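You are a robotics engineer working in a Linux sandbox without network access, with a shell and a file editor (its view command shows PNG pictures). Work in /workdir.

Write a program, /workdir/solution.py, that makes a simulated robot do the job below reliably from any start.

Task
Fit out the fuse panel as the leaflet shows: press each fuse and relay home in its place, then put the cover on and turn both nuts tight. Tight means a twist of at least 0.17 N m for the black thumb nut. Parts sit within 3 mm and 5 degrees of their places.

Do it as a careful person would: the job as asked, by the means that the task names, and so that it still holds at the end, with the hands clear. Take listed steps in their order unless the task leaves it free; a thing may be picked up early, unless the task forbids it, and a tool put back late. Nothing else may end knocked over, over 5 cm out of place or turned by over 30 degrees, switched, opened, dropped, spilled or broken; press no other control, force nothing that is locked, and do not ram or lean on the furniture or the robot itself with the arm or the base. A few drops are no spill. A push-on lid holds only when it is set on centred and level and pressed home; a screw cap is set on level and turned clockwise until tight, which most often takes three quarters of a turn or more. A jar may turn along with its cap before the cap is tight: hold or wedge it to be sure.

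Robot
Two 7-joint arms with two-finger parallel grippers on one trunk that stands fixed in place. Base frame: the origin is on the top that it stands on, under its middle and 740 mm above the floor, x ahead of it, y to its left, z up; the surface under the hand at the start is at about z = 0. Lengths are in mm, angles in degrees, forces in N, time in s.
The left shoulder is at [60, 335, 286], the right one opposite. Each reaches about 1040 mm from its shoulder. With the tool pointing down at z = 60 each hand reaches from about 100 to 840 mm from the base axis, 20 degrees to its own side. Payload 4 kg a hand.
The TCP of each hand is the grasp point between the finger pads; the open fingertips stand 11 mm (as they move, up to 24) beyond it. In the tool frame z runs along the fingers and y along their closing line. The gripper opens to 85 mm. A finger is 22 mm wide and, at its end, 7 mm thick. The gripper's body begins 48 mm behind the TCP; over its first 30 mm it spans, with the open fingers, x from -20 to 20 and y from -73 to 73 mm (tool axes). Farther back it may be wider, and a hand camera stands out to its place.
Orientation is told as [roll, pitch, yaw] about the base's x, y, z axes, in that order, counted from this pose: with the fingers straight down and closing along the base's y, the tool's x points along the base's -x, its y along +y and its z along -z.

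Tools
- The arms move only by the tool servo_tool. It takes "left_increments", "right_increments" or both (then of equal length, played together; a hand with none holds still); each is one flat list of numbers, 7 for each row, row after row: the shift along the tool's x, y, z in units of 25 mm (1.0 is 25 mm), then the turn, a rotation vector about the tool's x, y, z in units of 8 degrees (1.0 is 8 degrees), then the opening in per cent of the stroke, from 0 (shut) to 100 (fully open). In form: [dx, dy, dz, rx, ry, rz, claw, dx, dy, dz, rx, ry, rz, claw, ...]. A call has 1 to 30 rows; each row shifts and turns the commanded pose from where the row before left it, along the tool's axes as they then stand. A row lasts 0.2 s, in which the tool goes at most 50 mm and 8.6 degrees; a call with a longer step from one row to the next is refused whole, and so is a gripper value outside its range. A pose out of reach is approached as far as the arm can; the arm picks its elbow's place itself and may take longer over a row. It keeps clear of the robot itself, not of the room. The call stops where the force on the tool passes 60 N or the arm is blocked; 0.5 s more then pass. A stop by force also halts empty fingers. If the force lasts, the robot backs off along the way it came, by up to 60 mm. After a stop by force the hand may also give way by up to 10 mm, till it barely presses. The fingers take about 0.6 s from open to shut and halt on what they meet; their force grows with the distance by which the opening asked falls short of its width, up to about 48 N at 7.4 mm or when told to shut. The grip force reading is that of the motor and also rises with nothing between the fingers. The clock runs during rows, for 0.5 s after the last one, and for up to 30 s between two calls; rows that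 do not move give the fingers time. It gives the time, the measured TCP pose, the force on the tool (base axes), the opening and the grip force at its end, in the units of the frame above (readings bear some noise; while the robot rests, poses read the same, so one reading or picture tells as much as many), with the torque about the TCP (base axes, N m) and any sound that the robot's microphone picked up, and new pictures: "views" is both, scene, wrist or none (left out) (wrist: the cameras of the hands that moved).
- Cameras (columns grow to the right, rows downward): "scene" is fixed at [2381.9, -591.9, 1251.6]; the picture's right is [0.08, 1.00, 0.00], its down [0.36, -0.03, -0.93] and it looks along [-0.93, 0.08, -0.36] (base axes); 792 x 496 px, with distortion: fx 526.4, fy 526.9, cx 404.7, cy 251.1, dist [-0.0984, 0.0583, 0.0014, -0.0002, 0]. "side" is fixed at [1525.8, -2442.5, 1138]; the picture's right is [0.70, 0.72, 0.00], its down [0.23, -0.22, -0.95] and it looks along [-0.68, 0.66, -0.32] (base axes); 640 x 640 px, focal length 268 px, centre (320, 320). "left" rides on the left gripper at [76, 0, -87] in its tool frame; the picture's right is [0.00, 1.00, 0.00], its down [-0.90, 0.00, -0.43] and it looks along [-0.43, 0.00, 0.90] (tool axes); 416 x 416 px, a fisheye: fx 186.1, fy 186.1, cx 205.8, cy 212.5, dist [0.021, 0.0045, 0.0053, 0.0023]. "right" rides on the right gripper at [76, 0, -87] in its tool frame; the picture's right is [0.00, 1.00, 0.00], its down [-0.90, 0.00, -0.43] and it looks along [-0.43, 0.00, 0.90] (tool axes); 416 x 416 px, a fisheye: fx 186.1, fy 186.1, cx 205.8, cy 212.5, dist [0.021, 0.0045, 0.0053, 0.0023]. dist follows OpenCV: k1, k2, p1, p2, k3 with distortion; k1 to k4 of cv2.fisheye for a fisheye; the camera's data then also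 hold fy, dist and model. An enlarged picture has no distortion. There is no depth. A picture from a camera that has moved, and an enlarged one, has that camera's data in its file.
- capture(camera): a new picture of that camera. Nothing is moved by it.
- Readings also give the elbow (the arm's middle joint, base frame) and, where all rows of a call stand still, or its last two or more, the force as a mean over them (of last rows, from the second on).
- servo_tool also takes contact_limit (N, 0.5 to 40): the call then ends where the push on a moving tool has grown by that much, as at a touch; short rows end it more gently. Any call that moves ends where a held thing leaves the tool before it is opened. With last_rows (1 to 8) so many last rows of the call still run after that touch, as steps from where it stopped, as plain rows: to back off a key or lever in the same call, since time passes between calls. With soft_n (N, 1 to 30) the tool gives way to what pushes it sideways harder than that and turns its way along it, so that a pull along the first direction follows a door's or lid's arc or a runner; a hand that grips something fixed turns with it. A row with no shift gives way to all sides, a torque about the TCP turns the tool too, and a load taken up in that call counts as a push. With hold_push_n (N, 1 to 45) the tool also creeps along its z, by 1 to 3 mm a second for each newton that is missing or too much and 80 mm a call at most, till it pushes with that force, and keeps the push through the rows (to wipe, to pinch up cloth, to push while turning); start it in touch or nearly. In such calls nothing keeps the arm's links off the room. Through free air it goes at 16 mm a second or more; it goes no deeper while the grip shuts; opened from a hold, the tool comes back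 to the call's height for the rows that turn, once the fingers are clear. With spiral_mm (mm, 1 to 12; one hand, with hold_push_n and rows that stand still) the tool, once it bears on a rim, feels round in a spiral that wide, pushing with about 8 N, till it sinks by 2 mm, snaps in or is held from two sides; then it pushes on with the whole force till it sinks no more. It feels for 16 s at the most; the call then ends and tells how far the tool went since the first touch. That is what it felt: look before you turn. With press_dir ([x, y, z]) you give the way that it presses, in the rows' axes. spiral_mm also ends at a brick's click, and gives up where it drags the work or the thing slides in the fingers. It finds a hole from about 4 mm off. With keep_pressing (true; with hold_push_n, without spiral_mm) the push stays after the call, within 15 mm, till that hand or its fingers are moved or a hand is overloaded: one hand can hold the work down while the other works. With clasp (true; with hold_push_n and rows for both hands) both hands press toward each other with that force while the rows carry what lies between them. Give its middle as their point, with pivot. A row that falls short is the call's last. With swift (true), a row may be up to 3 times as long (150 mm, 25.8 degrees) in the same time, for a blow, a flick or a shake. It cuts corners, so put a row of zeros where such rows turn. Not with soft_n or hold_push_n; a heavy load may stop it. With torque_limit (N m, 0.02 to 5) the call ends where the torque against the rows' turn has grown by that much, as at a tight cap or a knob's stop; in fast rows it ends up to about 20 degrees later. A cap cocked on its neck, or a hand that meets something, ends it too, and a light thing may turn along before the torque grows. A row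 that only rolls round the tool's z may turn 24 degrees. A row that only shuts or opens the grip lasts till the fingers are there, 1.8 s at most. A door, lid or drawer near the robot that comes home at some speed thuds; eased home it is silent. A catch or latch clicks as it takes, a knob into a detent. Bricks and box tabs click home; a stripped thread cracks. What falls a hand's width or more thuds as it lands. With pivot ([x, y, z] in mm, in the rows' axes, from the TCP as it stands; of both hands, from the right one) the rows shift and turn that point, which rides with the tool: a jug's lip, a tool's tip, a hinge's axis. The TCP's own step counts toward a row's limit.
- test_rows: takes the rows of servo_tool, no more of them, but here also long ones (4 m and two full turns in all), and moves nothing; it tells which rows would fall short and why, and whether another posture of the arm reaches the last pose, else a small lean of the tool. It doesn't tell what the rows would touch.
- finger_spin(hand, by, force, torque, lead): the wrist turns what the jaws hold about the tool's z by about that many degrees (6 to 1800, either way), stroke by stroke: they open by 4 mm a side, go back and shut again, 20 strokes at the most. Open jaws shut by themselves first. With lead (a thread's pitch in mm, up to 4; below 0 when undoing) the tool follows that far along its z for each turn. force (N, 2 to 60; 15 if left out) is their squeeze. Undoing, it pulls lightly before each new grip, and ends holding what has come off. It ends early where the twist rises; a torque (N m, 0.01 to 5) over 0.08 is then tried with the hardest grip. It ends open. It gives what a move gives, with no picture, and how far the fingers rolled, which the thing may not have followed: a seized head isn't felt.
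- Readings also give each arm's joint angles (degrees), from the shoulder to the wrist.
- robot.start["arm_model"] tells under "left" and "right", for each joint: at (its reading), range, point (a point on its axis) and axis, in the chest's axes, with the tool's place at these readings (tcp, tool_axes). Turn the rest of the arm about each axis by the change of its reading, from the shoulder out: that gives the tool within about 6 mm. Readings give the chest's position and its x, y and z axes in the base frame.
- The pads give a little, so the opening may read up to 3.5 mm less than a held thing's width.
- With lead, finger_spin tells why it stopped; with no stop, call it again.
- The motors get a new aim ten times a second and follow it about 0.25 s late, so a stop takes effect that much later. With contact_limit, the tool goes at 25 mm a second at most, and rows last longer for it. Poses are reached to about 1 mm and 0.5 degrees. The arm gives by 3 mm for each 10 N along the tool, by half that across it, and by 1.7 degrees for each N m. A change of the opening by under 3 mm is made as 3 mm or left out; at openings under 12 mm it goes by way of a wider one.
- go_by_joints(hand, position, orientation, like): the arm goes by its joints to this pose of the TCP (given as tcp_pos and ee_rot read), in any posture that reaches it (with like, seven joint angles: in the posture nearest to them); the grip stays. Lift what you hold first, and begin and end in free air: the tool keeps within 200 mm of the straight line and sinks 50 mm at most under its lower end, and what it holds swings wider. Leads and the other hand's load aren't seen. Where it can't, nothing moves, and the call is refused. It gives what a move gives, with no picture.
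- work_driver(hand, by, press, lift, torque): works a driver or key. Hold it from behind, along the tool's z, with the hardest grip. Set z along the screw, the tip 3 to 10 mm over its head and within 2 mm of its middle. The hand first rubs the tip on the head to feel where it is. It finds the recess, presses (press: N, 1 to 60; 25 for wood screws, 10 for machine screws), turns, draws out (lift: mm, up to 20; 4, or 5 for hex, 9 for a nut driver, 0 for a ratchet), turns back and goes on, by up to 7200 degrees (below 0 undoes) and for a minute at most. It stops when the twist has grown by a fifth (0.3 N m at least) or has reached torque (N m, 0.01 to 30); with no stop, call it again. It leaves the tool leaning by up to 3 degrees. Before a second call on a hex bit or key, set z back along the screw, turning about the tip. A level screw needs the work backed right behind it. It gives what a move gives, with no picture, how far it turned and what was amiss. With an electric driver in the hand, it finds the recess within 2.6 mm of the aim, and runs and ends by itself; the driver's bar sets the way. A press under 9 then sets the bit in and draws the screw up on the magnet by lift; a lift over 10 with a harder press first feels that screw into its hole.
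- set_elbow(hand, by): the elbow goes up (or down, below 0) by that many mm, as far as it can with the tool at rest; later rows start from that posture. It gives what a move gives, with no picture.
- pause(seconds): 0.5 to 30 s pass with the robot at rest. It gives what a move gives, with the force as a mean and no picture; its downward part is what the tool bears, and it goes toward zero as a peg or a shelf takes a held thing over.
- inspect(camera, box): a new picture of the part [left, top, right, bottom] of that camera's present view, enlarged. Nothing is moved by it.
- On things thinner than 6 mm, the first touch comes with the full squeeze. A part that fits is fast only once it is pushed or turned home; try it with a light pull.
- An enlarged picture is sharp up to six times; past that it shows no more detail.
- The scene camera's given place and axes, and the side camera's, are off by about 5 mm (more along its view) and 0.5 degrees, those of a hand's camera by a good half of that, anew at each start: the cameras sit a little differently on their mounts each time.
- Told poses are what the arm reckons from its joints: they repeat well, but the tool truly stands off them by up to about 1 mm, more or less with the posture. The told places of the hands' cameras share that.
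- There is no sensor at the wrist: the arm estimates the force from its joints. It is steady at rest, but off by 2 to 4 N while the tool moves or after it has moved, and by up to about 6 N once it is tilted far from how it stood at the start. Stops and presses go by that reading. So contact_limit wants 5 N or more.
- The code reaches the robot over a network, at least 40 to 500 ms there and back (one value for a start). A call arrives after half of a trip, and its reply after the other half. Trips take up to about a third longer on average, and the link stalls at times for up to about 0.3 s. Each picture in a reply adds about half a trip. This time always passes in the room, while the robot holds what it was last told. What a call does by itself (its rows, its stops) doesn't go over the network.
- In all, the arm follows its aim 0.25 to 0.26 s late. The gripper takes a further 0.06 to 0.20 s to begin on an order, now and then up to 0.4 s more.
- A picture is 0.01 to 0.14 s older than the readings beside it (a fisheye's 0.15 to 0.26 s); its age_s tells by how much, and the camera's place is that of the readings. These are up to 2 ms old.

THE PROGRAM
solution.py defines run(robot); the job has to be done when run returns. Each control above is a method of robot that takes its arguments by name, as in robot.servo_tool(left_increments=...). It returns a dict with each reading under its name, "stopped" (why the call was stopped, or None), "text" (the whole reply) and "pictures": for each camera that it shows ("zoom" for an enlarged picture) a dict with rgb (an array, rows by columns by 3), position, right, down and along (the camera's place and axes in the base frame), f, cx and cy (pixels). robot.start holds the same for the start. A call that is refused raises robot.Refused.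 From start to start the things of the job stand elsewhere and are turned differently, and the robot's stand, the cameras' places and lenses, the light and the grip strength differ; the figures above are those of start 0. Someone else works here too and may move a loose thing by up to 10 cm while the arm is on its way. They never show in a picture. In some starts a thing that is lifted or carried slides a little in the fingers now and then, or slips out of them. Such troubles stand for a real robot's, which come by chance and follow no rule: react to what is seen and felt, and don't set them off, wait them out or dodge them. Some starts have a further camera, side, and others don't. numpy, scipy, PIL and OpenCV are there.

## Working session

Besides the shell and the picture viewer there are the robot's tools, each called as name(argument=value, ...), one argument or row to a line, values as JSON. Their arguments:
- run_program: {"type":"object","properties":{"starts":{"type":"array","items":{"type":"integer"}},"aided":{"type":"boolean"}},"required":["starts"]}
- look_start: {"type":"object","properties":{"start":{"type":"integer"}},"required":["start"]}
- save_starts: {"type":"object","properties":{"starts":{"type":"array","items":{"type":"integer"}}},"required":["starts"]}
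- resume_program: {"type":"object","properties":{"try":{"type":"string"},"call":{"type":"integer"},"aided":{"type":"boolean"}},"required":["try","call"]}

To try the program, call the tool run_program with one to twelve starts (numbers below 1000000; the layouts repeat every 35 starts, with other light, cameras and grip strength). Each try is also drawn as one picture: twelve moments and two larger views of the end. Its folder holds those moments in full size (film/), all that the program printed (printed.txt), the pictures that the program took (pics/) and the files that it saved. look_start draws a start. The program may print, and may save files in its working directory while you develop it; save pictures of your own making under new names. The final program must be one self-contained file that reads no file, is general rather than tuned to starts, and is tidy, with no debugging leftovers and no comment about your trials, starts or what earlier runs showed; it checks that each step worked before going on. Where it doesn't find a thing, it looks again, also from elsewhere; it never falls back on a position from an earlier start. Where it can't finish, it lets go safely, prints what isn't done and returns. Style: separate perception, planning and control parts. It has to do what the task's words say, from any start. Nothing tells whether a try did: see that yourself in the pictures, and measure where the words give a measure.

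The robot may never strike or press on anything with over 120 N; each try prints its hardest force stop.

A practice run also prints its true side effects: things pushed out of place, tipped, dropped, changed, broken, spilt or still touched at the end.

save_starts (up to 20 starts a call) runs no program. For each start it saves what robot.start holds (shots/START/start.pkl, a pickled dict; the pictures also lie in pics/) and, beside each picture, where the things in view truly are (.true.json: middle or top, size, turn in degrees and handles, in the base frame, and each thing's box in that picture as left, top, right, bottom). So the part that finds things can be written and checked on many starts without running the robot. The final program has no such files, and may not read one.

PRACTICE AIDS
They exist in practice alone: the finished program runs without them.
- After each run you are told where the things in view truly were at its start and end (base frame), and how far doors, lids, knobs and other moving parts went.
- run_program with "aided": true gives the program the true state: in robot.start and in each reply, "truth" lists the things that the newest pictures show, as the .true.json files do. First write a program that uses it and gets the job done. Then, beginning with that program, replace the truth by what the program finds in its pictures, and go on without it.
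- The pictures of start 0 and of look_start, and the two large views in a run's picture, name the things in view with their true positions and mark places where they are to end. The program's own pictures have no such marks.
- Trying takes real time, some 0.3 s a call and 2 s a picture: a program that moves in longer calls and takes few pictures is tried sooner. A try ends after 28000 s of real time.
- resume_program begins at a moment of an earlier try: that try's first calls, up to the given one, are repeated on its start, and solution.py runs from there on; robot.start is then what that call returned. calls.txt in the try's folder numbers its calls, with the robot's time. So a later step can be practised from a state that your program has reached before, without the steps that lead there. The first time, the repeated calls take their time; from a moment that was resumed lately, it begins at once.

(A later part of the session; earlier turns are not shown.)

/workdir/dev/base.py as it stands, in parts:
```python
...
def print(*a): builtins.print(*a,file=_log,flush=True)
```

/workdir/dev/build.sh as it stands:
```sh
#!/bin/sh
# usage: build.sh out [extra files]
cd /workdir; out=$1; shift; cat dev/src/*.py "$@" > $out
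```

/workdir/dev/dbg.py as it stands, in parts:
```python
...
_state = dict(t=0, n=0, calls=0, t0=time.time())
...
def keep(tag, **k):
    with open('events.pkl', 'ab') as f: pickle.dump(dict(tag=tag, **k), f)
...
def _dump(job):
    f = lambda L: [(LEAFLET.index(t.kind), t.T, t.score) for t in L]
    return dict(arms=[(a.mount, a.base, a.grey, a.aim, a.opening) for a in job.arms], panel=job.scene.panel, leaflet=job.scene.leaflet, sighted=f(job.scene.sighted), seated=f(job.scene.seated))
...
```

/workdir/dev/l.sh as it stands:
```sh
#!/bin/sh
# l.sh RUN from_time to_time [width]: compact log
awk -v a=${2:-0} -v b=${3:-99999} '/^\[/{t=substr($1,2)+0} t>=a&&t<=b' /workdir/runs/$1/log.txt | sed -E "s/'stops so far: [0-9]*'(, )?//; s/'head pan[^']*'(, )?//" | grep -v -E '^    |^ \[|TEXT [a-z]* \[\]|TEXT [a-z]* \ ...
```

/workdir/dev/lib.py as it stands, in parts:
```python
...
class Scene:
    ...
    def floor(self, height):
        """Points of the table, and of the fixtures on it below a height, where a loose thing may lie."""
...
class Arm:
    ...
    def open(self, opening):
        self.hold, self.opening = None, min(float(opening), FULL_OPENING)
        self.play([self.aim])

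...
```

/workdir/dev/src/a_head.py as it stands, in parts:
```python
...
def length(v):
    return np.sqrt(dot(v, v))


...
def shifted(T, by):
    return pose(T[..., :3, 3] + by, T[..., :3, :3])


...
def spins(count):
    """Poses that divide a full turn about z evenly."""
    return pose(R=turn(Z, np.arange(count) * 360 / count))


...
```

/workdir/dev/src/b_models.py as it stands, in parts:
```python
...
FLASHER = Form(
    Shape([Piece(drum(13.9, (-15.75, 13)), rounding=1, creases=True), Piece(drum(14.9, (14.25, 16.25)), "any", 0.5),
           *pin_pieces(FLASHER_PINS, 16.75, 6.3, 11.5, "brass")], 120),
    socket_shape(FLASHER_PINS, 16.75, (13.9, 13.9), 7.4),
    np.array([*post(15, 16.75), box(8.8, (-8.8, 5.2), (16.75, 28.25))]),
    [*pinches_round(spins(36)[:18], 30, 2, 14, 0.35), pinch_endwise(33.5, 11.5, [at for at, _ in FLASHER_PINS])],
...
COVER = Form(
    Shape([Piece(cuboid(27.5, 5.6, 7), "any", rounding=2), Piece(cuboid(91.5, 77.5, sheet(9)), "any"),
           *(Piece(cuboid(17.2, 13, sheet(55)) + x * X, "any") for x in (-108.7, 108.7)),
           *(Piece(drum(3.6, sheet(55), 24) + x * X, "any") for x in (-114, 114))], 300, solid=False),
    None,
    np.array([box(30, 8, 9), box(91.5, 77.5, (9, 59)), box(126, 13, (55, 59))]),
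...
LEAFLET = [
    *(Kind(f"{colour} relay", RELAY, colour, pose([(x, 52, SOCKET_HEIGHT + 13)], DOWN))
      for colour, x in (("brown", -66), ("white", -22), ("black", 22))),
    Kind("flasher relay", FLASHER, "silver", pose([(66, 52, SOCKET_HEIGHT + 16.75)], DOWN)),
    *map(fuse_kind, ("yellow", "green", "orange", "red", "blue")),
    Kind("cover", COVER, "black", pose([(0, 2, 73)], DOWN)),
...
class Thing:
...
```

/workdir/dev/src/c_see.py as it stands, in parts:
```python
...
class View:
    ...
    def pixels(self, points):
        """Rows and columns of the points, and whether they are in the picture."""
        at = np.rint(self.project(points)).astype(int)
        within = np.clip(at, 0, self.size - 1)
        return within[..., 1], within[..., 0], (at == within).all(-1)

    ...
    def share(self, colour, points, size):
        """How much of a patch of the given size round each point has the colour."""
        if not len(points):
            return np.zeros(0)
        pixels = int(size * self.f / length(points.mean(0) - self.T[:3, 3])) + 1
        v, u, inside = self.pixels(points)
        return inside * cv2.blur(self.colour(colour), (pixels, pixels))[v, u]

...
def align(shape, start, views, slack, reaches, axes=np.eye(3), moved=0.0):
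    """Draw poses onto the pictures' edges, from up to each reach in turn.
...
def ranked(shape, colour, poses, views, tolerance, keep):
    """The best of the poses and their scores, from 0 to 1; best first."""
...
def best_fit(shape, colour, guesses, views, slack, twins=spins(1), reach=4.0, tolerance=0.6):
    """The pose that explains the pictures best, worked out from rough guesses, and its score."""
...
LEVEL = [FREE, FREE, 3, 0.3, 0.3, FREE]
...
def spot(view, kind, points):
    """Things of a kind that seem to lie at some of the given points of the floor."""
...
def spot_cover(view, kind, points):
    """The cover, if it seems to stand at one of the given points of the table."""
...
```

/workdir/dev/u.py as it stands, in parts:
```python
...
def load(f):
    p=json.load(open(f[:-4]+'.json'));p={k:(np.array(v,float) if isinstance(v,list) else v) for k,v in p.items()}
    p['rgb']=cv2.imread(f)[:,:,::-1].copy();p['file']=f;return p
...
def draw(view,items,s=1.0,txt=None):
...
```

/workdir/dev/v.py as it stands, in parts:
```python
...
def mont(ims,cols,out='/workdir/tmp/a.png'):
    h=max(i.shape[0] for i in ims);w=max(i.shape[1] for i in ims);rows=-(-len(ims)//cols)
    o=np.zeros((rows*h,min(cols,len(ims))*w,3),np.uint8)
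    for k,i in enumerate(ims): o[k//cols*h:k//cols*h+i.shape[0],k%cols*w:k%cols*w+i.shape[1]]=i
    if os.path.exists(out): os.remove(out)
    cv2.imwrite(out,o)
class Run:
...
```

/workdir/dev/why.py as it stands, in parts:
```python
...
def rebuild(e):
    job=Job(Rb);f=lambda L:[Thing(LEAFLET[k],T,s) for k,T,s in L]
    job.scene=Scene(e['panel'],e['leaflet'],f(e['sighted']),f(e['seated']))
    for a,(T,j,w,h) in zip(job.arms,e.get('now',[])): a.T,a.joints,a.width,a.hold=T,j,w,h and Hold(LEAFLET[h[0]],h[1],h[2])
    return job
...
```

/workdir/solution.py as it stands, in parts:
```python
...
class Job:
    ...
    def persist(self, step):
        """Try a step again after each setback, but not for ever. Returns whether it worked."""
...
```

```bash
cd /workdir; cat > tmp/t30.py <<'E'
from why import *
import json
def truth(n):
    out={}
    for f in glob.glob(f'/workdir/shots/{n%35}/pics/*.true.json')+glob.glob(f'/workdir/shots/{n%35}/*.true.json'):
        d=json.load(open(f))
        for t in (d if isinstance(d,list) else d.get('things',d)):
            out[t['name']]=t
    return out
for d in sorted(glob.glob('/workdir/runs/04*')+glob.glob('/workdir/runs/032*')):
    n=int(d.split('start')[1])
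    S=[e for e in Run(d).events if e['tag']=='state']
    job=rebuild(S[0])
    tr=[(k,v.get('middle',v.get('top'))) for k,v in truth(n).items() if 'cover' in k]
    print(d[-12:],tr,[(t.T[:2,3].round().tolist(),round(float(t.score),2)) for t in job.scene.sighted if t.kind.form is COVER])
E
dev/py tmp/t30.py; ls shots | head -50 | tr '\n' ' '; ls shots/0 shots/0/pics
```

```text
/032_start37 [('panel cover', None)] [([881.0, -74.0], 0.62)]
/032_start41 [('panel cover', None)] [([916.0, 175.0], 0.52), ([389.0, -214.0], 0.18)]
/032_start43 [('panel cover', None)] [([923.0, 11.0], 0.55)]
/032_start49 [('panel cover', None)] [([824.0, 145.0], 0.54)]
/032_start57 [('panel cover', None)] [([926.0, 47.0], 0.58)]
/032_start59 [('panel cover', None)] [([950.0, -8.0], 0.51)]
/032_start61 [('panel cover', None)] [([929.0, 101.0], 0.57)]
/032_start62 [('panel cover', None)] [([917.0, 9.0], 0.62)]
/032_start63 [('panel cover', None)] [([927.0, -95.0], 0.59)]
/032_start65 [('panel cover', None)] [([899.0, 100.0], 0.49)]
/032_start69 [('panel cover', None)] [([964.0, 71.0], 0.46), ([887.0, -426.0], 0.2)]
/032_start70 [('panel cover', None)] [([872.0, -8.0], 0.59)]
040_start104 [('panel cover', None)] [([244.0, -264.0], 0.21), ([591.0, 152.0], 0.16)]
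/040_start36 [('panel cover', None)] [([942.0, -45.0], 0.45), ([264.0, -258.0], 0.23)]
/040_start38 [('panel cover', None)] [([882.0, -9.0], 0.6)]
/040_start40 [('panel cover', None)] [([874.0, 53.0], 0.6), ([864.0, 84.0], 0.29)]
/040_start45 [('panel cover', None)] [([858.0, -32.0], 0.65), ([886.0, -439.0], 0.15)]
/040_start51 [('panel cover', None)] [([938.0, -74.0], 0.32), ([966.0, -61.0], 0.3)]
/040_start53 [('panel cover', None)] [([948.0, 18.0], 0.52), ([928.0, 10.0], 0.32)]
/040_start54 [('panel cover', None)] [([817.0, -49.0], 0.64)]
/040_start56 [('panel cover', None)] [([920.0, 154.0], 0.49)]
/040_start60 [('panel cover', None)] [([871.0, -108.0], 0.64)]
/040_start96 [('panel cover', None)] [([926.0, 101.0], 0.49), ([836.0, -422.0], 0.2)]
/040_start97 [('panel cover', None)] [([917.0, 10.0], 0.56)]
0 1 10 100 101 102 103 104 105 106 107 108 109 11 110 111 112 113 114 115 116 117 118 119 12 13 14 15 16 17 18 19 2 20 21 22 23 24 25 26 27 28 29 3 30 31 32 33 34 35 shots/0:
pics
start.pkl

shots/0/pics:
000_left.json
000_left.png
000_left.true.json
000_right.json
000_right.png
000_right.true.json
000_scene.json
000_scene.png
000_scene.true.json
000_side.json
000_side.png
000_side.true.json
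```

```bash
cd /workdir; dev/l.sh 040_start97 500 1000 150 | grep -v TEXT | head -60
```

```text
[508s c272] locate v 83 0.38 [441. -108.] <flasher relay [443.1 -105.7 32.9] up[0.34 0.11 -0.93] s=0.20>
[550s c285] locate v 86 0.33 [153. 8.] <flasher relay [146.3 21.3 13.3] up[0 -1. -0.] s=0.08>
[565s c294] locate v 89 0.29 [501. 35.] <flasher relay [511.7 27.7 36. ] up[0 0 -1.] s=0.15>
[565s c294] SURVEY
[652s c361] locate v 136 0.34 [437. -105.] <flasher relay [433.6 -103.1 29. ] up[-0.21 -0.15 -0.97] s=0.17>
[664s c370] locate v 139 0.32 [431. -157.] <flasher relay [440.1 -158.4 31.9] up[0.34 0.1 -0.93] s=0.16>
[684s c381] locate v 142 0.26 [461. -24.] <flasher relay [457.2 -27.8 32.5] up[0.33 0.18 -0.93] s=0.17>
[684s c381] SURVEY
[776s c450] locate v 189 0.37 [359. 100.] <flasher relay [346.3 110.2 30 ] up[-0.22 0.12 -0.97] s=0.17>
[801s c459] locate v 192 0.36 [442. -109.] <flasher relay [439.6 -124.8 31.3] up[-0.19 0 -0.98] s=0.13>
[818s c468] locate v 195 0.28 [148. -1.] <flasher relay [158.1 3.5 26.6] up[0 0 -1.] s=0.10>
[818s c468] SURVEY
[899s c526] PRINT Setback: no flasher relay is to be seen.
[899s c526] RECOVER
[899s c526] LOOK_ROUND [732.4 -326.5 212.8]
[925s c541] locate v 246 0.70 [173. -93.] <flasher relay [173.5 -92.6 14.8] up[-0.87 0.5 0 ] s=0.61>
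[925s c541] PICK <flasher relay [173.5 -92.6 14.8] up[-0.87 0.5 0 ] s=0.61> [646.2 13. 40.8]
[939s c545] refine v 249 [-0.44 -0.13 0 0 0 -0.05] 0.70
[940s c546] settle [167.5 -88.1 55.5]
[942s c547] feel [3.1 -2.5 -22.3] 8 -> False R [170.5 -90.9 32.7] F [0.8 0.8 -0.5] w 44.2
[944s c548] shut hold[0.2 0 18.1]z[1. 0 -0.]w30.0 16.5 43.0 -> None R [170.6 -90.8 32.8] F [1.1 0.6 -0.2] w 29.4
[946s c549] feel [0 0 30.] 25 5 -> False R [170.7 -91.1 63.1] F [0 1.1 -1.1] w 29.4
[948s c550] feel [0 0 30.] 25 5 -> False R [170.8 -91.1 92.9] F [0.2 0.6 -0.6] w 29.4
[948s c550] HAND_OVER R [646.2 13. 40.8]
[956s c554] refine v 250 [-0.95 0.06 1.17 -0.44 -0.06 0.28] 0.45
[956s c554] refine v 250 [-1.52 0.07 2. -0.72 -0.06 0.05] 0.48
[965s c558] feel [-0.3 -18.4 -18.4] 9 -> False L [420.5 -153.2 104.1] F [1.2 -2.6 0.5] w 46.4
[967s c559] shut hold[0.3 0 20.6]z[0 0 1.]w30 26.5 31.5 -> None L [420.4 -153.2 103.9] F [1. -2.9 0.6] w 29.4
[971s c563] refine v 251 [0.09 -0.51 0 0 -0.68 -0.73] 0.57
[976s c565] PLUG_IN L [646.2 13. 40.8]
[976s c565] REFUSED the left arm refused: it found no way there; nothing moved [34. 43. -4. 106. -87. 33. -138.] [29. 56. 2. 41. -2. 82. 24.]
[984s c567] REFUSED the left arm refused: it found no way there; nothing moved [31. 47. -5. 89. -64. 44. -98.] [29. 56. 2. 41. -2. 82. 24.]
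```

```bash
cd /workdir; dev/l.sh 040_start53 2130 2330 170 | grep -v 'TEXT.*stopped in row' | head -70
```

```text
[2137s c1109] feel [0 0 -68.] 6 -> True L [630.9 -314.7 74.5] F [2.1 -1.8 0.9] w 15.9
[2159s c1122] locate v 215 1.00 [641. -320.] <cover [642.7 -321.6 58.4] up[0 0 -1.] s=0.71>
[2159s c1122] PICK <cover [642.7 -321.6 58.4] up[0 0 -1.] s=0.71> [580.2 -37.7 73. ]
[2173s c1126] refine v 218 [0.36 0.73 0 0 0 -0.03] 0.31
[2174s c1127] settle [643. -320.9 86.2]
[2176s c1128] feel [0 0 -18.1] 8 -> False R [643.2 -321.3 68. ] F [0.1 1.3 1.9] w 74.5
[2178s c1129] shut hold[0.3 0 9.6]z[0 0 1.]w60 33.0 73.0 -> None R [643.4 -320.7 69.8] F [-0.7 2. 3.8] w 59.9
[2180s c1130] feel [0 0 30.] 25 5 -> False R [643.6 -320.9 98.4] F [1.4 1.4 -1.3] w 59.9
[2182s c1131] feel [0 0 30.] 25 5 -> False R [643.3 -321.2 128.6] F [2.5 0.7 -1.7] w 59.9
[2182s c1131] PUT_COVER R [580.2 -37.7 73. ]
[2193s c1135] refine v 219 [-0.22 0.01 0.91 0.02 -0.3 -0.1 ] 0.27
[2193s c1135] refine v 219 [-0.15 -0.01 1.38 0.04 -0.65 -0.07] 0.28
[2203s c1144] settle [580.2 -37.8 104.8]
[2207s c1145] feel [0 0 -31.5] 8 -> True R [580.1 -38. 83.8] F [2.8 0.8 -1.7] w 59.9
[2209s c1147] ==== FIT thumb nut [466.2 -37.7 28.5] real 2059 [31. 47. 4. 66. -3. 68. -117.] [-7. 14. 1. 86. 0 80 118.]
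[2228s c1161] locate v 221 0.83 [771. 6.] <thumb nut [770.5 5.6 11.1] up[0 -0.01 -1. ] s=0.76>
[2228s c1161] PICK <thumb nut [770.5 5.6 11.1] up[0 -0.01 -1. ] s=0.76> [466.2 -37.7 28.5]
[2237s c1166] refine v 224 [-0.51 -0.16 0 0 0 0 ] 0.77
[2239s c1167] settle [763.6 5.9 41.7]
[2241s c1168] feel [2.8 -0.2 -13.5] 8 -> False L [766.5 5.9 28.1] F [0.6 -1.4 1.5] w 42.1
[2243s c1169] shut hold[0.2 0 17.4]z[0 0 1.]w23.5 12.9 40.2 -> None L [766.6 5.8 28.5] F [0.9 -1.5 1.3] w 24.8
[2245s c1170] feel [0 0 30.] 25 5 -> False L [766.5 5.8 58.8] F [0.9 1.1 -0.2] w 24.8
[2247s c1171] feel [0 0 30.] 25 5 -> False L [767. 5.6 88.6] F [1.3 -1. 0.3] w 24.8
[2247s c1171] PUT_NUT L [466.2 -37.7 28.5]
[2254s c1175] refine v 225 [-0.26 0.32 0 0 0 0 ] 0.96
[2254s c1176] refine v 226 [0.37 0.09 -0.14 0.05 -0.03 0 ] 0.60
[2257s c1178] settle [466.4 -37.5 62.8]
[2259s c1179] feel [0 0 -19.] 6 -> True L [465.9 -38.1 54.4] F [0.6 0.4 1.4] w 21.9
[2260s c1180] TIGHTEN L thumb nut [465.9 -37.4 28.5]
[2263s c1182] settle [465.9 -37.4 56.9]
[2265s c1183] TEXT left ['fingers rolled: 0.0', 'strokes: 0', 'stopped: the jaws are shut, and hold nothing']
[2265s c1183] PRINT Setback: the thumb nut has come off its stud.
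[2265s c1183] RECOVER
[2270s c1185] feel [0.1 0 60 ] 30 5 -> False L [466.2 -37.2 116.6] F [1.9 -0.4 0.8] w 5.9
[2270s c1185] LOOK_ROUND [466.1 -37.2 56.4]
[2298s c1203] locate v 231 0.79 [683. -197.] <thumb nut [683. -197.1 10 ] up[0 0 -1.] s=0.79>
[2298s c1203] PICK <thumb nut [683. -197.1 10 ] up[0 0 -1.] s=0.79> [466.2 -37.7 28.5]
[2312s c1208] refine v 234 [-0.1 0.13 0 0 0 0 ] 0.77
[2314s c1209] settle [682.9 -197. 41.7]
[2315s c1210] feel [0 0 -16.8] 8 -> False R [682.6 -196.9 24.1] F [1. 1.2 0.2] w 37.3
[2317s c1211] shut hold[-0.1 0 14.1]z[0 0 1.]w23.5 12.9 36.5 -> None R [682.7 -196.7 24.6] F [1.1 1.4 0.6] w 21.9
[2319s c1212] feel [0 0 30.] 25 5 -> False R [682.8 -197.2 54.8] F [2.8 0 -1.7] w 21.9
[2321s c1213] feel [0 0 30.] 25 5 -> False R [683.2 -196.7 85.2] F [1. 1.1 -0.7] w 21.9
[2321s c1213] PUT_NUT R [466.2 -37.7 28.5]
```

```bash
cd /workdir; dev/l.sh 040_start53 2700 2860 170 | grep -v 'TEXT.*stopped in row' | head -50
```

```text
[2700s c1312] TEXT right ['fingers rolled: 25.0', 'strokes: 2', 'stopped: the twist at the wrist rose to the torque asked for']
[2702s c1313] settle [465.5 -37.5 51. ]
[2703s c1315] refine v 241 [0.03 -0.09 0.1 0.04 0.04 0 ] 0.83
[2714s c1316] TEXT right ['fingers rolled: 1.0', 'strokes: 2', 'stopped: the twist at the wrist rose to the torque asked for']
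[2716s c1317] settle [465.5 -37.5 50.9]
[2717s c1319] refine v 242 [0.04 -0.11 -0.23 0.05 0.05 0 ] 0.77
[2719s c1320] ==== FIT thumb nut [694.2 -37.6 28.5] real 2493 [7. 49. -51. 90 42. 62. 139.] [-8. 14. -1. 86. 0 80 86.]
[2741s c1332] locate v 243 0.74 [445. -18.] <thumb nut [444.7 -17.6 11.9] up[-0.41 0.91 0.04] s=0.79>
[2741s c1332] PICK <thumb nut [444.7 -17.6 11.9] up[-0.41 0.91 0.04] s=0.79> [694.2 -37.6 28.5]
[2747s c1336] refine v 246 [0 0.2 0 0 0 -0.08] 0.73
[2749s c1337] settle [441.3 -21. 48.8]
[2751s c1338] feel [0.2 1.9 -17.9] 8 -> False L [442.2 -19. 31.1] F [2. -0.9 0.6] w 36.7
[2752s c1339] shut hold[2.3 0 19.3]z[1. 0 -0.04]w23.5 12.9 36.5 -> None L [442.2 -18.9 30.9] F [2.1 -0.9 0.4] w 22.7
[2754s c1340] feel [0 0 30.] 25 5 -> False L [441.6 -19.8 61.1] F [1.7 -0.2 0.4] w 22.7
[2756s c1341] feel [0 0 30.] 25 5 -> False L [441.4 -19.5 91.9] F [2. -0.5 -0.6] w 22.7
[2756s c1341] HAND_OVER L [694.2 -37.6 28.5]
[2763s c1344] refine v 247 [0.44 0.09 0.11 -0.01 0.16 0.08] 0.83
[2763s c1344] refine v 247 [0.67 0.07 -0.3 0 -0.04 0.12] 0.83
[2772s c1347] feel [0.1 18.7 -18. ] 9 -> True R [420.2 -190.9 110.3] F [0.4 0.3 -0.4] w 40.0
[2772s c1347] PRINT Setback: the hands met at the hand-over.
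[2772s c1347] RECOVER
[2776s c1349] feel [-0.4 -43.3 41.5] 30 5 -> False R [418.9 -234.3 152.4] F [-1.8 3.1 -2.7] w 45.9
[2776s c1349] SET_DOWN L
[2790s c1352] feel [0 0 -68.] 6 -> True L [400 -161.9 30.9] F [-0.2 0.7 -0.1] w 22.4
[2792s c1354] LOOK_ROUND [419.7 -157.3 105.5]
[2816s c1372] locate v 252 1.00 [400 -160.] <thumb nut [401.1 -160.3 10.8] up[0 1. 0.] s=0.78>
[2816s c1372] PICK <thumb nut [401.1 -160.3 10.8] up[0 1. 0.] s=0.78> [694.2 -37.6 28.5]
[2828s c1378] refine v 255 [-0.38 0.43 0 0 0 -0.08] 0.78
[2829s c1379] settle [400.7 -159.9 42.4]
[2831s c1380] feel [0 0 -12.5] 8 -> False L [400.5 -159.7 29.9] F [-0.2 1. -0.6] w 37.3
[2832s c1381] shut hold[-0.2 0 19.1]z[1. 0 -0.]w23.5 12.9 36.5 -> None L [400.5 -159.8 30.3] F [-0.2 1.2 -0.3] w 21.9
[2834s c1382] feel [0 0 30.] 25 5 -> False L [401. -159.9 60.3] F [1.6 -0.4 0.4] w 21.9
[2836s c1383] feel [0 0 30.] 25 5 -> False L [401.1 -160.1 90.6] F [2. -0.3 -0.5] w 21.9
[2836s c1383] HAND_OVER L [694.2 -37.6 28.5]
[2843s c1386] refine v 256 [-0.14 0.08 -0.24 0.02 0.41 0.11] 0.78
[2843s c1386] refine v 256 [-0.06 0.08 -0.34 0.04 0.39 0.11] 0.78
[2851s c1389] feel [0.1 18.5 -18.3] 9 -> False R [420.8 -189. 108.2] F [-1.1 -5.6 5.7] w 39.7
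[2852s c1390] PRINT Setback: the right jaws shut to 0.0 mm on the thumb nut.
[2852s c1390] RECOVER
[2856s c1392] feel [-0.4 -42.6 42.3] 30 5 -> False R [419.9 -228.9 148.2] F [-0.8 2.9 -1.9] w 5.9
[2856s c1392] SET_DOWN L
```

```bash
cd /workdir; for r in 040_start38 040_start54; do echo $r; grep -n -i -E "force on the tool|passed 60|overload|backed off" runs/$r/log.txt | cut -c1-260 | head -3; done; for r in runs/040_* runs/032_*; do awk '/PUT_NUT/{p=1} /shut hold/{h=$0} p&&/feel /{match(h,/hold\[[^]]*\]/); a=substr(h,RSTART,RLENGTH); print a, $(NF-6), $(NF-7), $NF; p=0}' $r/log.txt; done | tr '\n' ';' | cut -c1-2500
```

```text
040_start38
25:[284s c147]    TEXT right ["stopped in row 8 (right hand): the force on the tool changed by as much as was asked; the commanded pose now lies on the row's line, as far along as the tool got"]
49:[359s c195]    TEXT left ["stopped in row 9 (left hand): the force on the tool changed by as much as was asked; the commanded pose now lies on the row's line, as far along as the tool got"]
74:[461s c245]    TEXT right ["stopped in row 10 (right hand): the force on the tool changed by as much as was asked; the commanded pose now lies on the row's line, as far along as the tool got"]
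040_start54
24:[350s c143]    TEXT right ["stopped in row 9 (right hand): the force on the tool changed by as much as was asked; the commanded pose now lies on the row's line, as far along as the tool got"]
29:[374s c159]    TEXT right ["stopped in row 10 (right hand): the force on the tool changed by as much as was asked; the commanded pose now lies on the row's line, as far along as the tool got"]
53:[512s c209]    TEXT right ["stopped in row 9 (right hand): the force on the tool changed by as much as was asked; the commanded pose now lies on the row's line, as far along as the tool got"]
hold[ 0.4  0.  14.1] F 48.8] 23.5;hold[-0.5 -0.  14.3] 54.3] -88.5 22.7;hold[ 0.4  0.  14.8] 48.7] -38.2 23.2;hold[-0.2  0.  17.2] 50.6] -38.1 22.4;hold[-0.3  0.  19.3] 60.4] -38.7 23.2;hold[-0.2  0.  14.8] 48.5] -38.2 22.3;hold[-0.2  0.  14.4] F 48.5] 22.3;hold[-0.4  0.  14.5] F 49.1] 23.8;hold[-0.8  0.  14.2] F 48.9] 22.0;hold[ 0.3 -0.  17.5] F 50.7] 22.0;hold[ 0.2 -0.  17.4] 54.4] -38.1 21.9;hold[-0.1  0.  14.1] F 48.6] 21.9;hold[-0.1 -0.  14.9] 48.7] -37.5 22.0;hold[ 0.2  0.  14.4] 48.6] -37.7 22.4;hold[ 0.   0.  14.6] F 54.9] 23.2;hold[ 0.5  0.  15.5] [ F 24.0;hold[ 0.1  0.  14.6] F 54.7] 24.0;hold[-0.1  0.  18.9] 60.9] -38.3 24.3;hold[-0.   0.  14.6] ] 49. 23.6;hold[-0.2  0.  14.3] 53.6] -38.5 22.0;hold[-0.3  0.  18.9] 59.2] -37.4 23.6;hold[-0.2 -0.  14.1] 53.5] -38.9 23.6;hold[ 0.   0.  14.9] 54.3] -38.1 23.6;hold[-0.3  0.  14.3] 54.3] -38.2 23.2;hold[-0.4  0.  14.6] 49.8] -38. 23.2;hold[-0.1  0.  14.4] 54.7] -37.9 22.5;hold[ 0.3  0.  14.3] 48.9] -38.1 23.6;hold[ 0.   0.  14.4] 53.4] -38.3 22.4;hold[-0.1 -0.  17. ] F ] 23.1;hold[ 0.8  0.  19.3] 52.4] -87.8 23.9;hold[ 1.   0.  19.1] 61.3] -87.8 22.8;hold[-0.3 -0.  14.7] 54.7] -88.7 23.8;hold[-0.3  0.  14.5] F 48.9] 22.4;hold[-0.1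 -0.  14.1] F 48.9] 23.2;hold[ 0.3  0.  14.1] 49.1] -37.1 23.7;hold[ 0.5  0.  14. ] 53.8] -37.7 22.9;hold[-0.3  0.  15.5] F 49.1] 24.2;hold[-0.4  0.  14.2] F 48.9] 23.8;hold[ 0.   0.  14.3] ] 49. 23.6;hold[ 0.1  0.  14.7] 54.4] -37.9 23.2;hold[-0.1  0.  14.6] 52.1] -38.9 22.0;hold[ 0.4  0.  14.5] ] 54. 22.0;hold[-0.1 -0.  14.8] 49.1] -38.7 23.9;hold[ 0.5 -0.  14.3] ] 49. 23.9;
```

```bash
cd /workdir; for r in 040_start38 040_start54; do echo $r; grep -E "TEXT" runs/$r/log.txt | grep -v -E "as much as was asked|fingers rolled|heard: snap'\]" | cut -c1-230 | head -12; done
```

```text
040_start38
[583s c317]    TEXT right ['heard: snap', 'stopped in row 2 (right hand): the force on the tool passed its limit at 60 N (the readings are from after the stop); the commanded pose is now the measured one'] [1.3 1.3 3.3]
[1135s c621]    TEXT right ['the right tool went since the first touch: [-1.6, -0.3, -5.8]', 'stopped in row 3 (right hand): it sank and bears again, or is held from two sides; the commanded pose is now the measured one']
[1518s c833]    TEXT right ['the right tool went since the first touch: [-1.4, 0.6, -5.9]', 'stopped in row 3 (right hand): it sank and bears again, or is held from two sides; the commanded pose is now the measured one']
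040_start54
[812s c342]    TEXT right ['heard: snap', 'stopped in row 2 (right hand): the force on the tool passed its limit at 60 N (the readings are from after the stop); the commanded pose is now the measured one'] [-1.6 -1.9  3.1]
[2293s c1027]    TEXT right ['the right tool went since the first touch: [-0.1, -0.9, -5.3]']
```

```bash
cd /workdir; dev/l.sh 040_start38 555 586 150 | grep -v 'TEXT.*as much' | tail -12;  dev/l.sh 040_start54 780 814 150 | grep -v 'TEXT.*as much' | tail -12
```

```text
[557s c293] refine v 89 [0.01 -0.19 0 0 0 0 ] 0.76
[557s c294] refine v 90 [-0.31 0.02 1.27 0.07 -0.78 0 ] 0.60
[559s c296] settle [646.2 11.6 78.8]
[561s c297] feel [0 0 -23.5] 10 -> True R [646.5 11.3 71.1] F [0.8 1.7 0.7] w 29.6
[568s c304] press 15 -> False R [646.4 11. 69.1] F [3. 1.6 0.5] w 29.6
[570s c306] PRESS_HOME R hold[-0.5 0 22.6]z[-0.01 0 1. ]w30 [646.2 11.8 40.7]
[574s c309] settle [646.2 11.8 97. ]
[576s c310] feel [0 0 -23.5] 8 -> True R [646.7 11.8 88.3] F [0.8 2.1 2.1] w 0.0
[583s c317] TEXT right ['heard: snap', 'stopped in row 2 (right hand): the force on the tool passed its limit at 60 N (the readings are from after the
[584s c318] press 50 -> True R [645.6 10.3 82.7] F [1.3 0.7 1.9] w 0.0
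[585s c319] ==== FIT yellow fuse [510.4 -40.3 34.8] real 700 [31. 58. 4. 43. -3. 77. -111.] [-5. 14. 4. 86. -1. 80 -53.]
[788s c326] press 15 -> False R [646.1 12.4 67.1] F [-2.2 -0.3 2.3] w 29.7
[791s c328] PRESS_HOME R hold[-0.6 -0.1 21.2]z[0.01 0 1. ]w30 [647.3 11.8 40.7]
[799s c334] settle [647.3 11.8 97. ]
[802s c335] feel [0 0 -23.5] 8 -> True R [648. 11.4 88.5] F [0.2 -0.6 2. ] w 0.0
[812s c342] TEXT right ['heard: snap', 'stopped in row 2 (right hand): the force on the tool passed its limit at 60 N (the readings are from after the
[813s c343] press 50 -> True R [646. 9.6 82.4] F [-1.1 -1.3 2.2] w 0.0
```

```bash
cd /workdir; cat > tmp/x.py <<'E'
def _run(robot):
    job = Job(robot); job.persist(job.prepare); keep('state', calls=_state['calls'], **_dump(job))
E
dev/build.sh solution.py dev/dbg.py tmp/x.py; cat tmp/t25.py; python - <<'E'
import json
d=json.load(open('/workdir/shots/34/pics/000_scene.true.json'));print(str(d)[:900])
E
```

```text
from why import *
from multiprocessing import Pool
def one(a):
    d,at=a
    R=Run(d);S=[e for e in R.events if e['tag']=='state'];job=rebuild(S[0]);floor=job.scene.floor(10);p=np.array([*at,15.]);s=d
    for ids in np.reshape([v['n'] for v in R.views if v['radius']==100],(2,-1)):
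        found=[]
        for i in ids:
            view=R.view(i);pts=floor[view.pixels(floor)[2]]
            found+=[t for k in LEAFLET[:4]+LEAFLET[-1:] for t in spot(view,k,pts)]
        s+='\n  at: '+' '.join(f'{t.kind.name[:5]} {t.score:.2f}' for t in found if length(t.T[:3,3]-p)<20)
        for k in LEAFLET[:4]: s+=f'\n     {k.name[:5]} '+' '.join(f'{t.T[:2,3].round()}{t.score:.2f}' for t in distinct([t for t in found if t.kind is k])[:4])
    return s
with Pool(2) as p: print('\n'.join(p.map(one,(('039_start62',(174,-92)),('039_start1',(265,-203)),('039_start10',(197.5,113))))))
{'time_s': 0.0, 'things': [{'name': 'panel cover', 'centre': [961.0, 73.0, 34.0], 'size': [252.0, 156.0, 68.0], 'yaw': -167.0, 'tilt': 0, 'foot_top_z': [0.0, 68.0], 'box': [519, 333, 570, 378]}, {'name': 'yellow blade fuse', 'centre': [174.0, -40.0, 4.0], 'size': [9.0, 29.0, 34.0], 'yaw': -45.0, 'tilt': 90, 'foot_top_z': [0.0, 9.0]}, {'name': 'yellow blade fuse', 'centre': [548.0, 138.0, 4.0], 'size': [9.0, 29.0, 34.0], 'yaw': -120.0, 'tilt': 90, 'foot_top_z': [0.0, 9.0]}, {'name': 'yellow blade fuse', 'centre': [519.0, -145.0, 4.0], 'size': [9.0, 29.0, 34.0], 'yaw': 147.0, 'tilt': 90, 'foot_top_z': [0.0, 9.0], 'box': [457, 314, 462, 319]}, {'name': 'yellow blade fuse', 'centre': [487.0, 84.0, 4.0], 'size': [9.0, 29.0, 34.0], 'yaw': -3.0, 'tilt': 90, 'foot_top_z': [0.0, 9.0]}, {'name': 'green blade fuse', 'centre': [449.0, -230.0, 4.0], 'size': [9.0, 29.0, 34.0], 'yaw': -62.0, 'tilt': 90
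```

run_program(
  starts=[104,97,51,53],
)

```text
start 104: the program ran to its end; ended at 264 s after 139 calls; force stops 0; side effects: none; picture: runs/041_start104/film.png
truly, at the start (base frame, mm): panel cover middle [961.0, 73.0, 34.0], turned -167.0 degrees; yellow blade fuse middle [174.0, -40.0, 4.0], turned -45.0 degrees; yellow blade fuse middle [548.0, 138.0, 4.0], turned -120.0 degrees; yellow blade fuse middle [519.0, -145.0, 4.0], turned 147.0 degrees; yellow blade fuse middle [487.0, 84.0, 4.0], turned -3.0 degrees; green blade fuse middle [449.0, -230.0, 4.0], turned -62.0 degrees; green blade fuse middle [302.0, -218.0, 4.0], turned 153.0 degrees; green blade fuse middle [140.0, -107.0, 4.0], turned -104.0 degrees; orange blade fuse middle [229.0, -117.0, 8.0], turned -97.0 degrees; orange blade fuse middle [326.0, 102.0, 4.0], turned -142.0 degrees; red blade fuse middle [611.0, 60.0, 5.0], turned 88.0 degrees; blue blade fuse middle [473.0, -67.0, 8.0], turned -60.0 degrees; blue blade fuse middle [186.0, 88.0, 4.0], turned 173.0 degrees; brown relay middle [433.0, -37.0, 17.0], turned 0.0 degrees; white relay middle [507.0, -266.0, 14.0], turned 162.0 degrees; black relay middle [611.0, -151.0, 14.0], turned -163.0 degrees
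truly, at the end (base frame, mm): panel cover middle [961.0, 73.0, 34.0], turned -167.0 degrees; yellow blade fuse middle [174.0, -40.0, 4.0], turned -45.0 degrees; yellow blade fuse middle [548.0, 138.0, 4.0], turned -120.0 degrees; yellow blade fuse middle [519.0, -145.0, 4.0], turned 147.0 degrees; yellow blade fuse middle [487.0, 84.0, 4.0], turned -3.0 degrees; green blade fuse middle [449.0, -230.0, 4.0], turned -62.0 degrees; green blade fuse middle [302.0, -218.0, 4.0], turned 153.0 degrees; green blade fuse middle [140.0, -107.0, 4.0], turned -104.0 degrees; orange blade fuse middle [229.0, -117.0, 8.0], turned -97.0 degrees; orange blade fuse middle [326.0, 102.0, 4.0], turned -142.0 degrees; red blade fuse middle [611.0, 60.0, 5.0], turned 88.0 degrees; blue blade fuse middle [473.0, -67.0, 8.0], turned -60.0 degrees; blue blade fuse middle [186.0, 88.0, 4.0], turned 173.0 degrees; brown relay middle [433.0, -37.0, 17.0], turned 0.0 degrees; white relay middle [507.0, -266.0, 14.0], turned 162.0 degrees; black relay middle [611.0, -151.0, 14.0], turned -163.0 degrees

start 97: the program ran to its end; ended at 179 s after 103 calls; force stops 0; side effects: none; picture: runs/041_start97/film.png
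truly, at the start (base frame, mm): panel cover middle [918.0, 9.0, 34.0], turned -103.0 degrees; yellow blade fuse middle [451.0, -157.0, 4.0], turned 40.0 degrees; yellow blade fuse middle [468.0, -106.0, 8.0], turned -116.0 degrees; yellow blade fuse middle [159.0, -2.0, 4.0], turned 123.0 degrees; yellow blade fuse middle [461.0, -30.0, 21.0], turned -52.0 degrees; green blade fuse middle [564.0, -205.0, 4.0], turned 5.0 degrees; green blade fuse middle [686.0, 19.0, 8.0], turned 61.0 degrees; green blade fuse middle [322.0, -247.0, 4.0], turned 154.0 degrees; orange blade fuse middle [564.0, -259.0, 4.0], turned 14.0 degrees; orange blade fuse middle [353.0, 112.0, 4.0], turned 57.0 degrees; red blade fuse middle [237.0, -131.0, 4.0], turned -51.0 degrees; blue blade fuse middle [456.0, 94.0, 4.0], turned 27.0 degrees; blue blade fuse middle [380.0, -204.0, 4.0], turned -117.0 degrees; brown relay middle [588.0, 94.0, 14.0], turned 102.0 degrees; white relay middle [259.0, 162.0, 14.0], turned -84.0 degrees; black relay middle [470.0, 23.0, 18.0], turned 133.0 degrees
truly, at the end (base frame, mm): panel cover middle [918.0, 9.0, 34.0], turned -103.0 degrees; yellow blade fuse middle [451.0, -157.0, 4.0], turned 40.0 degrees; yellow blade fuse middle [468.0, -106.0, 8.0], turned -116.0 degrees; yellow blade fuse middle [159.0, -2.0, 4.0], turned 123.0 degrees; yellow blade fuse middle [461.0, -30.0, 21.0], turned -52.0 degrees; green blade fuse middle [564.0, -205.0, 4.0], turned 5.0 degrees; green blade fuse middle [686.0, 19.0, 8.0], turned 61.0 degrees; green blade fuse middle [322.0, -247.0, 4.0], turned 154.0 degrees; orange blade fuse middle [564.0, -259.0, 4.0], turned 14.0 degrees; orange blade fuse middle [353.0, 112.0, 4.0], turned 57.0 degrees; red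 blade fuse middle [237.0, -131.0, 4.0], turned -51.0 degrees; blue blade fuse middle [456.0, 94.0, 4.0], turned 27.0 degrees; blue blade fuse middle [380.0, -204.0, 4.0], turned -117.0 degrees; brown relay middle [588.0, 94.0, 14.0], turned 102.0 degrees; white relay middle [259.0, 162.0, 14.0], turned -84.0 degrees; black relay middle [470.0, 23.0, 18.0], turned 133.0 degrees

start 51: the program ran to its end; ended at 195 s after 103 calls; force stops 0; side effects: none; picture: runs/041_start51/film.png
truly, at the start (base frame, mm): panel cover middle [957.0, -55.0, 34.0], turned 136.0 degrees; yellow blade fuse middle [228.0, -276.0, 4.0], turned -101.0 degrees; yellow blade fuse middle [178.0, 58.0, 4.0], turned 117.0 degrees; yellow blade fuse middle [323.0, 165.0, 4.0], turned -138.0 degrees; yellow blade fuse middle [539.0, 118.0, 4.0], turned -73.0 degrees; green blade fuse middle [476.0, 111.0, 4.0], turned -49.0 degrees; green blade fuse middle [155.0, -121.0, 4.0], turned -44.0 degrees; green blade fuse middle [261.0, 117.0, 4.0], turned 31.0 degrees; orange blade fuse middle [573.0, -174.0, 4.0], turned 89.0 degrees; orange blade fuse middle [492.0, -251.0, 4.0], turned -77.0 degrees; red blade fuse middle [492.0, -137.0, 6.0], turned -90.0 degrees; blue blade fuse middle [614.0, 58.0, 6.0], turned 108.0 degrees; blue blade fuse middle [499.0, -188.0, 4.0], turned -172.0 degrees; brown relay middle [398.0, 136.0, 14.0], turned 161.0 degrees; white relay middle [186.0, -27.0, 14.0], turned 56.0 degrees; black relay middle [270.0, -186.0, 14.0], turned -121.0 degrees
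truly, at the end (base frame, mm): panel cover middle [957.0, -55.0, 34.0], turned 136.0 degrees; yellow blade fuse middle [228.0, -276.0, 4.0], turned -101.0 degrees; yellow blade fuse middle [178.0, 58.0, 4.0], turned 117.0 degrees; yellow blade fuse middle [323.0, 165.0, 4.0], turned -138.0 degrees; yellow blade fuse middle [539.0, 118.0, 4.0], turned -73.0 degrees; green blade fuse middle [476.0, 111.0, 4.0], turned -49.0 degrees; green blade fuse middle [155.0, -121.0, 4.0], turned -44.0 degrees; green blade fuse middle [261.0, 117.0, 4.0], turned 31.0 degrees; orange blade fuse middle [573.0, -174.0, 4.0], turned 89.0 degrees; orange blade fuse middle [492.0, -251.0, 4.0], turned -77.0 degrees; red blade fuse middle [492.0, -137.0, 6.0], turned -90.0 degrees; blue blade fuse middle [614.0, 58.0, 6.0], turned 108.0 degrees; blue blade fuse middle [499.0, -188.0, 4.0], turned -172.0 degrees; brown relay middle [398.0, 136.0, 14.0], turned 161.0 degrees; white relay middle [186.0, -27.0, 14.0], turned 56.0 degrees; black relay middle [270.0, -186.0, 14.0], turned -121.0 degrees

start 53: the program ran to its end; ended at 179 s after 103 calls; force stops 0; side effects: none; picture: runs/041_start53/film.png
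truly, at the start (base frame, mm): panel cover middle [947.0, 18.0, 34.0], turned -23.0 degrees; yellow blade fuse middle [189.0, 93.0, 4.0], turned 157.0 degrees; yellow blade fuse middle [464.0, 153.0, 4.0], turned 103.0 degrees; yellow blade fuse middle [193.0, 15.0, 4.0], turned -43.0 degrees; yellow blade fuse middle [435.0, -33.0, 7.0], turned 0.0 degrees; green blade fuse middle [372.0, -8.0, 4.0], turned -2.0 degrees; green blade fuse middle [322.0, -158.0, 4.0], turned 17.0 degrees; green blade fuse middle [349.0, 105.0, 4.0], turned -138.0 degrees; orange blade fuse middle [571.0, 55.0, 7.0], turned 90.0 degrees; orange blade fuse middle [530.0, -130.0, 7.0], turned -90.0 degrees; red blade fuse middle [546.0, 120.0, 4.0], turned -59.0 degrees; blue blade fuse middle [148.0, -160.0, 4.0], turned -137.0 degrees; blue blade fuse middle [186.0, -97.0, 4.0], turned 38.0 degrees; brown relay middle [447.0, -205.0, 14.0], turned -101.0 degrees; white relay middle [331.0, -243.0, 14.0], turned 167.0 degrees; black relay middle [497.0, 58.0, 16.0], turned 90.0 degrees
truly, at the end (base frame, mm): panel cover middle [947.0, 18.0, 34.0], turned -23.0 degrees; yellow blade fuse middle [189.0, 93.0, 4.0], turned 157.0 degrees; yellow blade fuse middle [464.0, 153.0, 4.0], turned 103.0 degrees; yellow blade fuse middle [193.0, 15.0, 4.0], turned -43.0 degrees; yellow blade fuse middle [435.0, -33.0, 7.0], turned 0.0 degrees; green blade fuse middle [372.0, -8.0, 4.0], turned -2.0 degrees; green blade fuse middle [322.0, -158.0, 4.0], turned 17.0 degrees; green blade fuse middle [349.0, 105.0, 4.0], turned -138.0 degrees; orange blade fuse middle [571.0, 55.0, 7.0], turned 90.0 degrees; orange blade fuse middle [530.0, -130.0, 7.0], turned -90.0 degrees; red blade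 fuse middle [546.0, 120.0, 4.0], turned -59.0 degrees; blue blade fuse middle [148.0, -160.0, 4.0], turned -137.0 degrees; blue blade fuse middle [186.0, -97.0, 4.0], turned 38.0 degrees; brown relay middle [447.0, -205.0, 14.0], turned -101.0 degrees; white relay middle [331.0, -243.0, 14.0], turned 167.0 degrees; black relay middle [497.0, 58.0, 16.0], turned 90.0 degrees
```

```bash
cd /workdir; mkdir -p keep; for s in 104 97 51 53; do cp -r runs/041_start$s keep/; done; cat > tmp/t31.py <<'E'
from why import *
ims=[]
for s in (104,97,51,53):
    R=Run(f'/workdir/keep/041_start{s}');job=rebuild([e for e in R.events if e['tag']=='state'][0])
    for v in R.views:
        if v['radius']==280:
            view=R.view(v['n']);c=spot_cover(view,LEAFLET[-2],job.scene.floor(1))
            print(s,v['n'],v['grey'],view.T[:3,3],[(t.T[:3,3],round(t.score,2)) for t in c])
            ims.append(draw(view,[(COVER.shape,t.T) for t in c],0.8,f'{s}'))
mont(ims,4)
E
dev/py tmp/t31.py
```

```text
104 46 [134. 134. 125.] [675.9  99.8 301.7] [(array([ 980.6, -380. ,   59.2]), np.float64(0.18))]
104 68 [130. 138. 127.] [ 789.4 -186.1  302.7] [(array([ 897.1, -423.3,   62.2]), np.float64(0.24))]
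97 36 [165. 163. 155.] [673.2  96.1 291.2] [(array([920. ,   9.7,  56. ]), np.float64(0.47))]
97 58 [136. 136. 132.] [ 788.7 -188.9  298.2] [(array([ 872.1, -422.4,   60.8]), np.float64(0.17))]
51 36 [145. 151. 141.] [673.8  99.3 302.7] [(array([955.1, -56.1,  57.3]), np.float64(0.56))]
51 58 [176. 180. 169.] [ 793.  -187.7  299.9] [(array([ 898.7, -422.2,   62.7]), np.float64(0.24))]
53 36 [136. 140. 132.] [673.1  94.9 296. ] [(array([ 773.2, -365.3,   55.1]), np.float64(0.2))]
53 58 [147. 152. 144.] [ 791.3 -189.3  298.5] [(array([947.3,  16.3,  61.2]), np.float64(0.43))]
```

View /workdir/tmp/a.png

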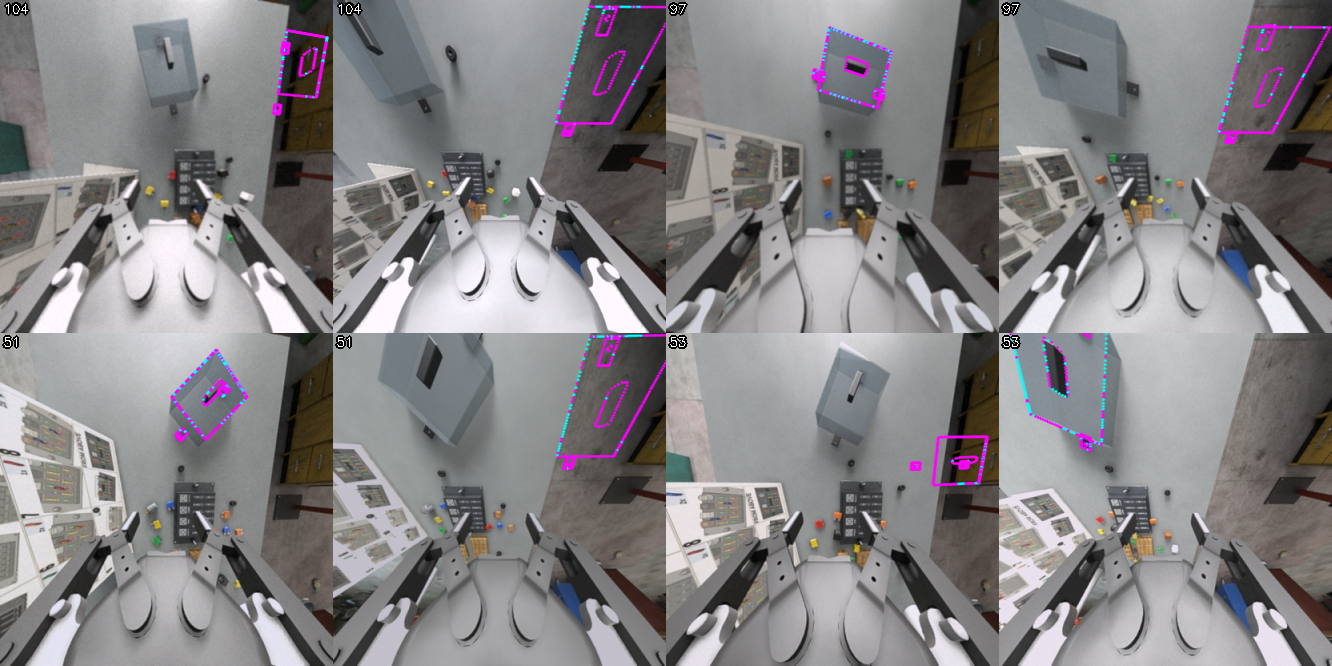

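```bash
cd /workdir; cat > tmp/t31.py <<'E'
from why import *
import time
def spot_cover(view, kind, points):
    points = points[np.unique(points // 18, axis=0, return_index=True)[1]]
    guesses = shifted(spins(36)[:18] @ COVER.rests, points[:, None]).reshape(-1, 4, 4)
    poses, sc = ranked(COVER.shape, kind.colour, guesses, [view], 8, 800)
    p0=poses
    poses, _ = align(COVER.shape, poses, [view], LEVEL, np.geomspace(10, 2, 5))
    thing = Thing(kind, *best_fit(COVER.shape, kind.colour, poses, [view], LEVEL, reach=3, tolerance=1.5))
    near=np.flatnonzero((length(p0[:,:3,3]-thing.T[:3,3])<20)&(np.abs(p0[:,:3,0]@thing.T[:3,0])>0.98))
    print('   ranks',len(guesses),near[:5],sc[near[:2]].round(2).tolist(),sc[[0,-1]].round(2).tolist())
    return [thing]
ims=[]
for s in (104,97,51,53):
    R=Run(f'/workdir/keep/041_start{s}');job=rebuild([e for e in R.events if e['tag']=='state'][0])
    for v in R.views:
        if v['radius']==280:
            t0=time.time();view=R.view(v['n']);f=job.scene.floor(1);c=spot_cover(view,LEAFLET[-2],f[view.pixels(f)[2]])
            print(s,v['n'],[(t.T[:3,3],round(t.score,2)) for t in c],round(time.time()-t0))
            ims.append(draw(view,[(COVER.shape,t.T) for t in c],0.6,f'{s}'))
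mont(ims,4)
E
dev/py tmp/t31.py
```

```text
   ranks 43380 [  0   2   8 191 394] [0.7, 0.59] [0.7, 0.42]
104 46 [(array([958.4,  73.4,  60.6]), np.float64(0.54))] 5
   ranks 38592 [283] [0.37] [0.56, 0.32]
104 68 [(array([961.3,  72.4,  58.7]), np.float64(0.38))] 4
   ranks 42660 [  0   1   2   3 125] [0.72, 0.57] [0.72, 0.3]
97 36 [(array([919.8,  10.4,  56.4]), np.float64(0.48))] 4
   ranks 37674 [  3  12  91 300 413] [0.58, 0.54] [0.6, 0.35]
97 58 [(array([916.1,  10.4,  59.4]), np.float64(0.58))] 4
   ranks 44010 [  0   1  49  54 237] [0.76, 0.72] [0.76, 0.36]
51 36 [(array([954.5, -55.6,  58.1]), np.float64(0.56))] 4
   ranks 39294 [ 20  30 313] [0.53, 0.51] [0.58, 0.36]
51 58 [(array([956. , -54.3,  59.5]), np.float64(0.46))] 4
   ranks 43596 [ 0  1  2  3 10] [0.72, 0.65] [0.72, 0.31]
53 36 [(array([947.8,  17.6,  57.2]), np.float64(0.52))] 4
   ranks 38682 [ 71 279 478 740] [0.48, 0.42] [0.66, 0.37]
53 58 [(array([947.5,  18.4,  58.9]), np.float64(0.41))] 4
```

```bash
cd /workdir; cat > tmp/t32.py <<'E'
from why import *
R=Run('/workdir/keep/041_start97');job=rebuild([e for e in R.events if e['tag']=='state'][0]);p=np.array([174,-92,15.]);ims=[]
floor=job.scene.floor(10)
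print([(t.T[:3,3],round(t.score,2)) for t in job.scene.sighted if t.kind is LEAFLET[3]][:3])
for v in R.views:
    if v['radius']==100 and np.abs(v['target']-p)[:2].max()<120:
        view=R.view(v['n']);c=spot(view,LEAFLET[3],floor[view.pixels(floor)[2]])
        print(v['n'],v['side'],v['target'],view.T[:3,3],[(t.T[:3,3],round(t.score,2)) for t in c[:2]],view.share('silver',p[None],20))
        ims.append(draw(view,[(FLASHER.shape,t.T) for t in c[:1]],0.8,''))
mont(ims,4,'/workdir/tmp/b.png')
E
dev/py tmp/t32.py
```

```text
[(array([252.8, 164.2,  28.3]), np.float64(0.33)), (array([156.4,   3.5,  28.2]), np.float64(0.32)), (array([464.1,  21.5,  32.2]), np.float64(0.32))]
15 left [90. 20. 10.] [156.6  68.6 292.3] [(array([156.4,   3.5,  28.2]), np.float64(0.32)), (array([140.1, -12.4,  28.3]), np.float64(0.23))] [0.]
18 left [230.  20.  10.] [156.6  68.6 292.3] [(array([173.8, -93.8,  15.1]), np.float64(0.66)), (array([159.7,   5.6,  28. ]), np.float64(0.3))] [1.]
37 right [  90. -110.   10.] [ 161.9 -184.7  299.2] [] [1.]
40 right [ 230. -110.   10.] [ 161.8 -184.7  299.2] [] [1.]
```

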